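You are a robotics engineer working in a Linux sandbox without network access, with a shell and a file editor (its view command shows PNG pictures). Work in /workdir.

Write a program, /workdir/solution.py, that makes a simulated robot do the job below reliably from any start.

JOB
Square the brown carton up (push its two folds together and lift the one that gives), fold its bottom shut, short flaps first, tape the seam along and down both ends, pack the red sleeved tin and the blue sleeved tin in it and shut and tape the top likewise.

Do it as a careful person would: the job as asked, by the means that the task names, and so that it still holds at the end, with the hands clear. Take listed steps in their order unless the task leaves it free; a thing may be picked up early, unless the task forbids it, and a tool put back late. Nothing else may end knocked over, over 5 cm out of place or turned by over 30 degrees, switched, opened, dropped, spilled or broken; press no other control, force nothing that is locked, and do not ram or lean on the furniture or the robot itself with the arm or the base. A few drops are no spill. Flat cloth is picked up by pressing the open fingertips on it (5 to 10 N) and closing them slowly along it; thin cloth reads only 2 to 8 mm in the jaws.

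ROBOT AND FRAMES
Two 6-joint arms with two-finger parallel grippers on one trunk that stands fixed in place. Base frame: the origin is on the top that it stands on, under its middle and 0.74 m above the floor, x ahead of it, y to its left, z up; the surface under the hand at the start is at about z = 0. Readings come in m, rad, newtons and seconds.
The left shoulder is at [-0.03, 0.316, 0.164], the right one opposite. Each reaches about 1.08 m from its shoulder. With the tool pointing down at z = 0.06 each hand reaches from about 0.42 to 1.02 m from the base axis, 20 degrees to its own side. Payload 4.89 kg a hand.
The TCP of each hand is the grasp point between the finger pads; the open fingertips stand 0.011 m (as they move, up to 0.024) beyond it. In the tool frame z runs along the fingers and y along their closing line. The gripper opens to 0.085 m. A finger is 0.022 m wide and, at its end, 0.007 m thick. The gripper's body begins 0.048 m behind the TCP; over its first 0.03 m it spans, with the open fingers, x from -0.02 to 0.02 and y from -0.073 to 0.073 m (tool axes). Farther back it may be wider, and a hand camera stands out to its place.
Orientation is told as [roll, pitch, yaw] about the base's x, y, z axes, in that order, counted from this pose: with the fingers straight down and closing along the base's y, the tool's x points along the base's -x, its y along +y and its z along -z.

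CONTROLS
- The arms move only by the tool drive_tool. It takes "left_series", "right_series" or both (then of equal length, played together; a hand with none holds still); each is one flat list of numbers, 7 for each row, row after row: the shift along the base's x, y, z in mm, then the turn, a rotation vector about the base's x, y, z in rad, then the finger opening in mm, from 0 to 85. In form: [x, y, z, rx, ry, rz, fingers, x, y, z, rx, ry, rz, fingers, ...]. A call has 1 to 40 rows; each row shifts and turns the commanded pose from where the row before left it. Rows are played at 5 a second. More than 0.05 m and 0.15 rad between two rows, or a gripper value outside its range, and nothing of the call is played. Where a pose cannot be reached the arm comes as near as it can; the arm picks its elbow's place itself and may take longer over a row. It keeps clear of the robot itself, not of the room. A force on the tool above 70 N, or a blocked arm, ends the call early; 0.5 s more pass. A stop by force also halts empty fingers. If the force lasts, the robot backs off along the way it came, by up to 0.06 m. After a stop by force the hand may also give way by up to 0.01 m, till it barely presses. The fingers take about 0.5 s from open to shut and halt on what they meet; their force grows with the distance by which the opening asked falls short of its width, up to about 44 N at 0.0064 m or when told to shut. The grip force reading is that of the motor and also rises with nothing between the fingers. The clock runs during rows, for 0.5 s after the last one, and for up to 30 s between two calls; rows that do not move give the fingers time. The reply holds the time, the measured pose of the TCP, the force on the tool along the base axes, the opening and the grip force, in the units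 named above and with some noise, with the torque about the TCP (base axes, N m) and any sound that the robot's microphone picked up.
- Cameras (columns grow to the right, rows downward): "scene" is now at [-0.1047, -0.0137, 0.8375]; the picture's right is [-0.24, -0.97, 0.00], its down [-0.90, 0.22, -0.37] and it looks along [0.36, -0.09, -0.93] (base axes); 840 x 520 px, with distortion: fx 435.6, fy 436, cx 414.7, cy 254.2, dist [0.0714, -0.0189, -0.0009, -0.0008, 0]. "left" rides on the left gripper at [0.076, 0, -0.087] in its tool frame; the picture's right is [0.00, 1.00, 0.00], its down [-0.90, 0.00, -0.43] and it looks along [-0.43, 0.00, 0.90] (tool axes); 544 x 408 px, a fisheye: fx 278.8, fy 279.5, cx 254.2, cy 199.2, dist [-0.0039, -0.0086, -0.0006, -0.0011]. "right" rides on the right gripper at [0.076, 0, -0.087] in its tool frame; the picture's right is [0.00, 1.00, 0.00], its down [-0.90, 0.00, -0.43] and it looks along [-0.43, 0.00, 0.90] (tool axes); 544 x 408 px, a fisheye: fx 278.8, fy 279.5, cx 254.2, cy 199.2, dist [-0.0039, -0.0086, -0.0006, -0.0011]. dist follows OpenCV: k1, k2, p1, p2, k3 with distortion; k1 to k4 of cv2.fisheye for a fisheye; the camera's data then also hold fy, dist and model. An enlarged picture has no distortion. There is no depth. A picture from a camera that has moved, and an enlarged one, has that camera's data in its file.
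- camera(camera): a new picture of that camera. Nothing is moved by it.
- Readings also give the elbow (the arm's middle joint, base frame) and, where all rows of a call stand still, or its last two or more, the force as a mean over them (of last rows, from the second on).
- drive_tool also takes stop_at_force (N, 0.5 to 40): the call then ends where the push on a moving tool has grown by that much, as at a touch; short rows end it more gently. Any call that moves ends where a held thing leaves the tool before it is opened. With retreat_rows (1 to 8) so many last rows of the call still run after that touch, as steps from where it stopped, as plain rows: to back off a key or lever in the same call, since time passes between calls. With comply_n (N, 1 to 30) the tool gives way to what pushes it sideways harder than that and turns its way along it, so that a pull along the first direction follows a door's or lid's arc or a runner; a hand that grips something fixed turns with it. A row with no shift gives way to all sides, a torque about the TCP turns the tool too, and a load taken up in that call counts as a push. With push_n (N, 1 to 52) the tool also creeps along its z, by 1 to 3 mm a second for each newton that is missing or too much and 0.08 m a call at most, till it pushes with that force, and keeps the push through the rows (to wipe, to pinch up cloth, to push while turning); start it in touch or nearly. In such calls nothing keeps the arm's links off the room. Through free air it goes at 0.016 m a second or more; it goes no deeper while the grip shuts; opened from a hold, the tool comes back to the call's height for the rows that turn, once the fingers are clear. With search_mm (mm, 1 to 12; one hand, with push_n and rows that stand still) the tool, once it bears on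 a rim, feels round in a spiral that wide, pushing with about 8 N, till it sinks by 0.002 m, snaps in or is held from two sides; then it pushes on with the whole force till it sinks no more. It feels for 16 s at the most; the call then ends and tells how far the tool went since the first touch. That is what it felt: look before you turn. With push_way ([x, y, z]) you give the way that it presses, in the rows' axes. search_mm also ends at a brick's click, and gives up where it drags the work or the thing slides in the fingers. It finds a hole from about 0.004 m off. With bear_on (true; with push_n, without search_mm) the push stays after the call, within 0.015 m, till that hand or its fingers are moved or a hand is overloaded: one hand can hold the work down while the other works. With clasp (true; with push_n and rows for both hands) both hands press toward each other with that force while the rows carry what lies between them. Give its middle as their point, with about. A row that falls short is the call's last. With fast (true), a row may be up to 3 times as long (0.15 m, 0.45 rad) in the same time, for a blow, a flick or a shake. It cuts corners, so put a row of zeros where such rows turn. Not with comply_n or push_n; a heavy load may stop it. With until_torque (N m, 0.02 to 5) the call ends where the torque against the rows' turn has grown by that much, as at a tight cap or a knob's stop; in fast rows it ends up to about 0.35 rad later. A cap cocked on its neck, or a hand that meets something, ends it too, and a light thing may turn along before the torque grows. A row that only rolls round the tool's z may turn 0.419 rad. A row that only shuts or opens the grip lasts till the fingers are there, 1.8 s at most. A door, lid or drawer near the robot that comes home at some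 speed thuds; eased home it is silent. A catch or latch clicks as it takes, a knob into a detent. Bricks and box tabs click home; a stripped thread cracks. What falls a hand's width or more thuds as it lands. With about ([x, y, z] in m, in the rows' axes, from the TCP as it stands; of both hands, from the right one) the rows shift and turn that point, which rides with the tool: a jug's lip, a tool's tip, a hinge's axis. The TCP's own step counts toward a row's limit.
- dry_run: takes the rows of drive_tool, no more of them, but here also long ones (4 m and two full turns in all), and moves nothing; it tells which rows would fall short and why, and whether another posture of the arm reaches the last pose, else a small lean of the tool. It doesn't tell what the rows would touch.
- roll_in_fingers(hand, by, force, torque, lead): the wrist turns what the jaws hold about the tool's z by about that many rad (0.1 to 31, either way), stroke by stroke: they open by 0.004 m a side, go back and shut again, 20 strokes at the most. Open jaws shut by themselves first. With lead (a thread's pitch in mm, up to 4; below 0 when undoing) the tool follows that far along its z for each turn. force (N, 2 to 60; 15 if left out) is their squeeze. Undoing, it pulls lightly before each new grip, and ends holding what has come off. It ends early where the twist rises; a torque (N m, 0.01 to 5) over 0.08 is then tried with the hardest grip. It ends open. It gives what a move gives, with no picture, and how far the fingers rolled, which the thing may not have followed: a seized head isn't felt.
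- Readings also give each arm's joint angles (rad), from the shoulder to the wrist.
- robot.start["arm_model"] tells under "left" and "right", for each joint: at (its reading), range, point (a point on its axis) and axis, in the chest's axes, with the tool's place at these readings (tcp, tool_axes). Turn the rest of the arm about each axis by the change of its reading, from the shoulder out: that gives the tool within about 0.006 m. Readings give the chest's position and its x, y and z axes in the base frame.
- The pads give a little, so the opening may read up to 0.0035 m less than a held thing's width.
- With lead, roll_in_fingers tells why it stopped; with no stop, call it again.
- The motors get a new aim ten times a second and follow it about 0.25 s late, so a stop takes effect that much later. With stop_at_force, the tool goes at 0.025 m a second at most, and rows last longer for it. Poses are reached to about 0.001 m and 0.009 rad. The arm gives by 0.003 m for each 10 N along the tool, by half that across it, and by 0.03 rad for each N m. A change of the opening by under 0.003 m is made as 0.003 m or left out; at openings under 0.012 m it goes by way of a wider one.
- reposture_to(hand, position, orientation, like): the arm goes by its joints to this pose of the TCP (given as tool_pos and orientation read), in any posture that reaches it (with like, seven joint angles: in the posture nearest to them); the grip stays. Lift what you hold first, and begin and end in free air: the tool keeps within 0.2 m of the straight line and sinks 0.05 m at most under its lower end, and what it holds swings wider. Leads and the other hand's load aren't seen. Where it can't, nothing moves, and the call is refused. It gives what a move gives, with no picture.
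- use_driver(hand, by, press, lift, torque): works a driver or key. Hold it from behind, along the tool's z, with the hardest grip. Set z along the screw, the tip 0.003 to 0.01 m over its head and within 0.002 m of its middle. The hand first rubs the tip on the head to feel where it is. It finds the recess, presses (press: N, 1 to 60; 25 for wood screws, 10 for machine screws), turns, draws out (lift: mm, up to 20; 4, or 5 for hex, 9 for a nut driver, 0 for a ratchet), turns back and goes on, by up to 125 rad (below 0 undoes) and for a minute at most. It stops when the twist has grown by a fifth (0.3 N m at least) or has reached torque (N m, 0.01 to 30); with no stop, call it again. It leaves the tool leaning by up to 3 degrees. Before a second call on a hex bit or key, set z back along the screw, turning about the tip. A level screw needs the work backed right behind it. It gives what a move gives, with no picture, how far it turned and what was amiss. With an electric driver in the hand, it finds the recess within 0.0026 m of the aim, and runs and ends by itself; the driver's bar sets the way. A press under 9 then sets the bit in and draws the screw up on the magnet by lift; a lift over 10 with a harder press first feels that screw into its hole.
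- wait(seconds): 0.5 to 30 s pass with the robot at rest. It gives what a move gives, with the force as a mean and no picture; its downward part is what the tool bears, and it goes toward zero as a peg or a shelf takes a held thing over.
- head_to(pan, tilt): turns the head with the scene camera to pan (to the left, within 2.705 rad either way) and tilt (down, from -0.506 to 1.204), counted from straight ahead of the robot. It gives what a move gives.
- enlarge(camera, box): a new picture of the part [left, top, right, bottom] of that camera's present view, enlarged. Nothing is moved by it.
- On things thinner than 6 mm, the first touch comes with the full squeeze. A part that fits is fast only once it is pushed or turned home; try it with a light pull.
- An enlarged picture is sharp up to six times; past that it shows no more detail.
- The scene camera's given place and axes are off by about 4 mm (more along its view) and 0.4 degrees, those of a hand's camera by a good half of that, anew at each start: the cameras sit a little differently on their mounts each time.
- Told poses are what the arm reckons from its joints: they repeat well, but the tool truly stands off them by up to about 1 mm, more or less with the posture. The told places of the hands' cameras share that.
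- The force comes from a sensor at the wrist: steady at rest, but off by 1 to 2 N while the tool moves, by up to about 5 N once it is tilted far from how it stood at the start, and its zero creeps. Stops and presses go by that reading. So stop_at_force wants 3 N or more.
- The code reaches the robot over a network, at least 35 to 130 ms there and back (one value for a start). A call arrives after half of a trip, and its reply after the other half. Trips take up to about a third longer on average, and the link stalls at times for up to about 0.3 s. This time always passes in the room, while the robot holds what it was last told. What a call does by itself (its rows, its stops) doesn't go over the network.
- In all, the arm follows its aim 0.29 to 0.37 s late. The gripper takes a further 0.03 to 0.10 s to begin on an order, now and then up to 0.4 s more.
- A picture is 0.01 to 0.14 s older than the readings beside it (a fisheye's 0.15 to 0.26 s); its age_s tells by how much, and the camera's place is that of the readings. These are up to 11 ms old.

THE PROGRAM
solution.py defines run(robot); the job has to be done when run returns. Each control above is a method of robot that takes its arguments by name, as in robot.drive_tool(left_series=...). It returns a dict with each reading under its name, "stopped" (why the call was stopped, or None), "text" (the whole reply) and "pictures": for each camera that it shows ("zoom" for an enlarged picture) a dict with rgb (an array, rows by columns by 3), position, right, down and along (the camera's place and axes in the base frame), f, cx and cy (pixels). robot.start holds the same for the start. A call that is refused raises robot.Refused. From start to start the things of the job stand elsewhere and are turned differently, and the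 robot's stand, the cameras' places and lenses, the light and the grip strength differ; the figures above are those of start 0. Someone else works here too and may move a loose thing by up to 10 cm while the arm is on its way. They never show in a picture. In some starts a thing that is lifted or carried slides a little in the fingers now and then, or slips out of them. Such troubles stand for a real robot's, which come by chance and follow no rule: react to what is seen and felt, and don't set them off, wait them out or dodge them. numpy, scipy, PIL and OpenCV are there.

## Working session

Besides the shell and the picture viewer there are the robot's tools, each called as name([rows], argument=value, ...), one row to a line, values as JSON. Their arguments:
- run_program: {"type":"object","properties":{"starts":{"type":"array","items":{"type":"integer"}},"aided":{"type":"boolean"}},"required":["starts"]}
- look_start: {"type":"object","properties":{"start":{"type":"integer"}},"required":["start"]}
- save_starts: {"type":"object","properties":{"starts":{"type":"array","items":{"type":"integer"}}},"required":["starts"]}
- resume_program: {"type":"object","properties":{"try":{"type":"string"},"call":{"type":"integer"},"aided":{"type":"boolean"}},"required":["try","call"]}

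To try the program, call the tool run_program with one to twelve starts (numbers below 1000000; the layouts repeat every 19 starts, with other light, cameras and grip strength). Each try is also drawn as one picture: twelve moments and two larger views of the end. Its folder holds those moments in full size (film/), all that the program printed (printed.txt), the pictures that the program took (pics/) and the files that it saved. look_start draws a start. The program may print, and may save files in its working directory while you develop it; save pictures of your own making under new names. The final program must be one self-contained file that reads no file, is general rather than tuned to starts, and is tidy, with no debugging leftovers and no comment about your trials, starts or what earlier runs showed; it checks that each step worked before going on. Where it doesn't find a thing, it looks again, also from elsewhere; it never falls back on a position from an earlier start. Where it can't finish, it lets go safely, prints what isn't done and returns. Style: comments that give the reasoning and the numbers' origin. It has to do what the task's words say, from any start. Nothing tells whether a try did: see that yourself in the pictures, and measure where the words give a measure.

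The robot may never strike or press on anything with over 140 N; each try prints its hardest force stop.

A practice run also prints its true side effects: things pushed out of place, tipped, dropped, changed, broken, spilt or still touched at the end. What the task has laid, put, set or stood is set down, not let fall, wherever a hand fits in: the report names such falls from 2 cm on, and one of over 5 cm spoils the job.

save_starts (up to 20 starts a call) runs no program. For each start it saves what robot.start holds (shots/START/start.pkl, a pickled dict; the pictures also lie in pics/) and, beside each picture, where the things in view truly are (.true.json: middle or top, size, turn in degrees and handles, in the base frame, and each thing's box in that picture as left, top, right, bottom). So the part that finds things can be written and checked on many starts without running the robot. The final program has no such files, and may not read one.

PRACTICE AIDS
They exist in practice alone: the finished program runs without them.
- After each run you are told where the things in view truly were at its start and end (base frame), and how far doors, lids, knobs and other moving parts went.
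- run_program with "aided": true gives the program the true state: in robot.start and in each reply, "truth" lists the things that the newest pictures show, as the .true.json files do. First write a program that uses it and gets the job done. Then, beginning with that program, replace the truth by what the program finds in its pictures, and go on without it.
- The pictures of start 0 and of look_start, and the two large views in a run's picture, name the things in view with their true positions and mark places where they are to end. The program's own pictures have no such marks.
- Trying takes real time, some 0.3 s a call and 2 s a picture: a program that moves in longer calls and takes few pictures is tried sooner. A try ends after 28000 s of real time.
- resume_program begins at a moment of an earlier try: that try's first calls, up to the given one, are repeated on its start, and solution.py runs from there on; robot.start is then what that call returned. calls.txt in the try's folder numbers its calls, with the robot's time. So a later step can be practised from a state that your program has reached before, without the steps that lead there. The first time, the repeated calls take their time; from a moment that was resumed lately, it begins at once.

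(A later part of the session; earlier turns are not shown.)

```bash
cd /workdir; ls; wc -l src/*; ls runs | tail -12
```

```text
__pycache__
dev
pics
runs
shots
solution.py
src
start0
v
   219 src/a_geo.py
   391 src/b_arm.py
   134 src/c_things.py
   511 src/d_see.py
  1030 src/e_job.py
  2285 total
058_start32
058_start33
058_start43
058_start57
059_start32
060_start70
060_start76
061_start70
062_start70
063_start70
064_start70
065_start70
```

```bash
cd /workdir; cat dev/build.py; cat dev/spy.py; cat dev/kall.sh; cat /tmp/ed1.py
```

```text
# build.py final | dev [RUN STEP] [last=N] [extra.py] : solution.py from src (dev: with logging; RUN STEP: resume state)
import sys,pickle,glob,base64,zlib,os
R=lambda f: open('/workdir/'+f).read()
src=''.join(R('src/'+f) for f in sorted(os.listdir('/workdir/src')) if f.endswith('.py'))
if sys.argv[1]=='dev':
    src+=R('dev/spy.py'); a=sys.argv[2:]
    for x in a:
        if x.startswith('last='): src+='LAST=%s\n'%x[5:]
        if x.endswith('.py'): src+=open(x).read()
    upto=[int(x[5:]) for x in a if x.startswith('call=')]
    a=[x for x in a if '=' not in x and not x.endswith('.py')]
    if a:
        run=sorted(glob.glob('/workdir/runs/%s*'%a[0]))[-1]; b=open(run+'/state%02d.pkl'%int(a[1]),'rb').read()
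        src+='STATE=%r\n'%base64.b64encode(zlib.compress(b)).decode()
        class U(pickle.Unpickler):
            def find_class(s,m,n): return type(n,(),{}) if not m.startswith(('numpy','builtins')) else super().find_class(m,n)
        import io; n=U(io.BytesIO(b)).load()[1]; rep={}
        if upto:
            g=open(run+'/replies.pkl','rb')
            while True:
                try: k,name,r=pickle.load(g)
                except EOFError: break
                if n<k<=upto[0]: rep[k]=(name,r)
        src+='REPLIES=%r\n'%base64.b64encode(zlib.compress(pickle.dumps(rep))).decode()
        print('resume',os.path.basename(run),'call',(upto or [n])[0])
open('/workdir/solution.py','w').write(src); compile(src,'solution.py','exec')


# ---- dev: logging
import time as _time, json as _json, traceback as _tb, pickle as _pickle
np.set_printoptions(precision=4,suppress=True,linewidth=200)
_LOG=open('log.txt','a',buffering=1)
def log(*a): print(*a,file=_LOG)
def _mm(f): p=table_place(f); return '(%.0f %.0f %.1f)'%(p[0]*1000,p[1]*1000,p[2])
REPLAY={}
class Spy:
    def __init__(s,robot): s.robot=robot; s.start=robot.start; s.Refused=robot.Refused; s.n=globals().get('CALL0',0); s.truth={}; s.cell=None; s.t=0; s.new={}; s.last={k:v for k,v in robot.start.items() if k!='pictures'}
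    def __getattr__(s,name):
        def f(**kw):
            debug=kw.pop('debug',False)
            if s.n+1 in REPLAY:
                was,r=REPLAY[s.n+1]; assert was==name,(s.n+1,was,name)
            else: r=getattr(s.robot,name)(**kw)
            s.n+=1; s.t=r.get('time',s.t)
            keep={k:v for k,v in r.items() if k!='pictures' or (name in('camera','enlarge') and not debug and globals().get('KEEP',True))}
            with open('replies.pkl','ab') as g: _pickle.dump((s.n,name,keep),g)
            if 'left_tool_pos' in r: s.last={k:v for k,v in r.items() if k!='pictures'}
            if name in('camera','enlarge'): s.new={}
            for t in r.get('truth') or (): s.truth[t['name']]=t; s.new[t['name']]=t
            fr=[x for x in _tb.extract_stack() if x.name not in('_run_code','_run_module_as_main','run_path','_run_module_code','f','drive','play','run','<lambda>','w','<module>','accomplish','attempt','_press')][-2:]
            o='%d %s t=%.0f'%(s.n,'/'.join('%s:%d'%(x.name,x.lineno) for x in fr),s.t)
            if name in('camera','enlarge'):
                with open('truth.jsonl','a') as g: g.write(_json.dumps({'call':s.n,'cam':kw['camera'] if name=='camera' else 'zoom','truth':r.get('truth'),'q':[a.joints.tolist() for a in s.cell.arms],'w':[float(a.width) for a in s.cell.arms],'corr':s.job.eyes.mount.tolist(),'box':None if s.job.box is None else _bx(s.job.box),'shapes':[_bx(b) for b in s.job.shapes],'by':[x.name for x in _tb.extract_stack()][-6:-1],'held':{k:(v[0],v[1].tolist()) for k,v in s.job.held.items()},'places':{n:p.tolist() for n,p in s.job.places.items()},'step':s.step})+'\n')
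                log(o,name,kw['camera'])
            elif name in('drive_tool','wait'):
                for h in [k[:-7] for k in kw if k.endswith('series')] or ['left','right']:
                    o+=' |%s p%s F%s M%s w%.1f'%(h[0],np.round(np.array(r[h+'_tool_pos'])*1000).astype(int).tolist(),r[h+'_wrist_force'],r[h+'_wrist_torque'],r[h+'_grip_width']*1000)
                if r.get('heard'): o+=' H:'+str(r['heard'])[:60]
                if r['stopped']: o+=' STOP '+str(r['stopped'])[:90]
                if 'out of reach' in r['text']: o+=' REACH '+[l for l in r['text'].split('\n') if 'out of reach' in l][0][-110:]
                log(o.replace(', ',','))
            return r
        return f
def _true(spy,name):
    n,d={'carton':('brown carton',0),'gun':('red tape gun',0),'red tin':('red sleeved tin',90),'blue tin':('blue sleeved tin',90)}[name]
    t=spy.new.get(n); return '-' if t is None else _mm(on_table(*t['centre'][:2],t['yaw']+d))
def _wrap(cls,name,show):
    g=getattr(cls,name)
    def w(*a,**k):
        r=g(*a,**k); show(r,*a); return r
    setattr(cls,name,w)
_find=find
def find(picture,name,near=None):
    r=_find(picture,name,near); log('  find',name,'-' if r[0] is None else _mm(r[0]),'%.2f'%r[1],'true',_true(SPY,name)); return r
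def _bx(b): return [b.frame.tolist(),[int(x) for x in b.shut],[float(x) for x in b.folded],float(b.angle)]
def _ub(v): return Box(np.array(v[0]),tuple(v[1]),tuple(v[2]),v[3])
_wrap(Eyes,'flat_carton',lambda r,s,p: log('  carton',_mm(r),'true',_true(SPY,'carton')))
_fa=find_again
def find_again(picture,name,places):
    r=_fa(picture,name,places)
    if r[1]<0.5 or not is_near(r[0],places[name],0.005,3): log('  again',name,_mm(r[0]),'%.2f'%r[1],'was',_mm(places[name]),'true',_true(SPY,name))
    return r
def _showbox(b):
    T=SPY.new; f=b.frame; t=T.get('brown carton'); i=T.get('brown carton inside'); tr=None; ax=0 if abs(f[2,0])<0.5 else 1
    if i is not None and abs(f[2,2])>0.9: tr=np.array(i['top'][:2]),i['yaw']
    elif t is not None: tr=(np.array(t['centre'])-turn(Z,wrapped(t['yaw']-heading(f[:3,ax]),90))@f[:3,:3]@[0,0.077,0])[:2],t['yaw']
    return '(%.0f %.0f %.1f) up%d %s a%.0f'%(f[0,3]*1000,f[1,3]*1000,heading(f[:3,ax]),b.upper_end,[round(x) for x in b.folded],b.angle)+('' if tr is None else ' err(%.0f %.0f %.1f)'%(*(f[:2,3]-tr[0])*1000,wrapped(heading(f[:3,ax])-tr[1],90)))
def _flaps(): return ' '.join('%s=%.0f'%(''.join(w[0] for w in k.split()[2:4]),t['now']) for k,t in sorted(SPY.new.items()) if 'now' in t and 'carton' in k)
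_fb=find_box
def find_box(picture,shapes,c):
    r=_fb(picture,shapes,c); log('  find_box',_showbox(r[0]),'%.2f'%r[1]); return r
_wrap(Eyes,'box',lambda r,*a: log('  BOX',_showbox(r[0]),_flaps()))
_wrap(Eyes,'tins_in',lambda r,*a: log('  TINS IN',r,[(k[:4],t['centre'],t['yaw']) for k,t in SPY.new.items() if 'sleeved' in k]))
_wrap(Eyes,'grip_on_gun',lambda r,s,a,g: log('  GUN IN HAND roller off',(apply(g@inverse(r),ROLLER)-ROLLER)*1000,'pitch %.1f'%np.degrees(twist(r,g)[1])))
_st=shows_tape
def shows_tape(p,b,*e):
    r=_st(p,b,*e); log('  TAPE',e,r); return r
_w=Cell.press
def _press(s,arm,direction,*a):
    _w(s,arm,direction,*a); j=SPY.job
    if len(arm.load): log('      roller',np.round(apply(inverse(j.box.ground())@s.left.tool@inverse(j.held['left'][1]),ROLLER)*1000,1),'F',np.round(j.box.ground()[:3,:3].T@(s.left.force-a[-1]),1))
Cell.press=_press
_b=Cell.begin
def _begin(c,*moves,**k): log('  rooms',[round(m.room*1000) for m in moves]); _b(c,*moves,**k)
Cell.begin=_begin
_init=Trouble.__init__
def _tinit(s,*a):
    _init(s,*a); fr=[x for x in _tb.extract_stack() if x.name not in('_run_code','_run_module_as_main','run_path','_run_module_code','run','<module>','_tinit','accomplish','attempt','w')]
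    if not any(x.name in('best','will_do','rolling') for x in fr[:-1]): log('  !!TROUBLE',a,' '.join('%s:%d'%(x.name,x.lineno) for x in fr))
Trouble.__init__=_tinit
def _state(job):
    d={k:v for k,v in job.__dict__.items() if k not in('cell','eyes','plan','left','right')}; d['box']=job.box and _bx(job.box); d['shapes']=[_bx(b) for b in job.shapes]; d["rolling_site"]=job.rolling_site and _bx(job.rolling_site)
    return d,job.cell.blocks,job.cell.clutter,job.eyes.mount,job.eyes.pan,SPY.last,job.eyes.overview and {**job.eyes.overview.__dict__,'image':np.zeros((520,840,1),'u1'),'blurred':{}},[(a.aim,a.opening,a.load) for a in job.cell.arms]
def flaps(tag='',box=[300,120,520,300]):
    SPY.enlarge(camera='scene',box=box,debug=True); log('   ',tag,_flaps(),[(t['top'],t['yaw']) for k,t in SPY.new.items() if k=='brown carton inside'])
def dev_job(robot):
    global SPY
    SPY=Spy(robot); job=SPY.job=Job(SPY); SPY.cell=job.cell; SPY.step=''
    return job
def run(robot):
    first=0
    if globals().get('STATE'):
        import base64,zlib
        first,n,(d,blocks,clutter,mount,pan,*more,arms)=_pickle.loads(zlib.decompress(base64.b64decode(STATE)))
        REPLAY.update(_pickle.loads(zlib.decompress(base64.b64decode(REPLIES))))
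        if not globals().get('AFTER'): robot.start=more[0]
        job=dev_job(robot); SPY.n,job.cell.blocks,job.cell.clutter,job.eyes.mount,job.eyes.pan=n,blocks,clutter,mount,pan; job.__dict__.update(d)
        job.box=job.box and _ub(job.box); job.shapes=[_ub(b) for b in job.shapes]; job.rolling_site=job.rolling_site and _ub(job.rolling_site)
        for a,(a.aim,a.opening,a.load) in zip(job.cell.arms,arms): pass
        if more[1]: job.eyes.overview=Picture.__new__(Picture); job.eyes.overview.__dict__.update(more[1])
        if globals().get('AFTER'):
            for a in job.cell.arms: a.aim=a.tool; a.opening=a.width
            AFTER(job)
    else: job=dev_job(robot)
    t0=_time.time(); done=[]
    steps=[('survey',job.survey),('plan',job.choose_sites)]+[(s[0],partial(job.accomplish,s[1:])) for s in job.steps()]
    try:
        for k,(what,step) in list(enumerate(steps))[first:globals().get('LAST')]:
            _pickle.dump((k,SPY.n,_state(job)),open('state%02d.pkl'%k,'wb')); SPY.step=what
            log('STEP %d %s real %.0f'%(k,what,_time.time()-t0)); done.append('%d@%d'%(k,SPY.n)); step()
            if k==1: log('  sites W',_mm(job.taping_site),'T',_mm(job.turning_site),job.sense,'S',_mm(job.squaring_site),_mm(job.rolling_site.frame),'gun',_mm(job.gun_spot))
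        _pickle.dump((k+1,SPY.n,_state(job)),open('state%02d.pkl'%(k+1),'wb')); print('done')
    except Trouble as e:
        print('GAVE UP in',k,what,':',e,[(x.name,x.lineno) for x in _tb.extract_tb(e.__traceback__)][1:])
        try: SPY.camera(camera='scene',debug=True)
        except Exception: pass
    print('steps',' '.join(done[-3:]),'real %.0f'%(_time.time()-t0))
#!/bin/bash
cd /workdir; L=${@:-0 1 3 4 5 6 7 8 9 10 11 12 13 14 15 16 17 18}
echo $L | tr ' ' '\n' | OMP_NUM_THREADS=1 xargs -P2 -n1 python dev/kmock.py 2>&1 | sort -n | sed 's/np.float64//g' | cut -c1-${W:-400}
import re
def sub(f,a,b,n=1):
    p='/workdir/src/'+f; s=open(p).read()
    assert s.count(a)>=1,(f,a[:70]); assert n==0 or s.count(a)==n,(f,s.count(a),a[:70])
    open(p,'w').write(s.replace(a,b))
def cut(f,a,b,new):
    """replace from the start of a up to (not including) b"""
    p='/workdir/src/'+f; s=open(p).read(); assert s.count(a)==1,(f,s.count(a),a[:60]); i=s.index(a); j=s.index(b,i+1) if b else len(s)
    open(p,'w').write(s[:i]+new+s[j:])
```

```bash
cd /workdir; dev/kall.sh 0 13
```

```text
0  OK sim 843 cpu 58 n19   W[0.32,-0.02,55.0] S[0.28,-0.06,-83.0,-0.06] T[0.33,-0.04,25.0]+1 gun[0.18,-0.2,135.0,True] 28s ['gunway24', 'gunway32']  
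13  OK sim 927 cpu 102 n21   W[0.32,-0.02,55.0] S[0.21,-0.04,-68.0,-0.11] T[0.26,-0.08,25.0]+1 gun[0.18,-0.2,135.0,False] 23s ['gunway0']  [("fold the bottom's long flaps", ['fold_long_flaps', 'play'], (-0.012, 'fingers-Ofingers', 'left'))]
```

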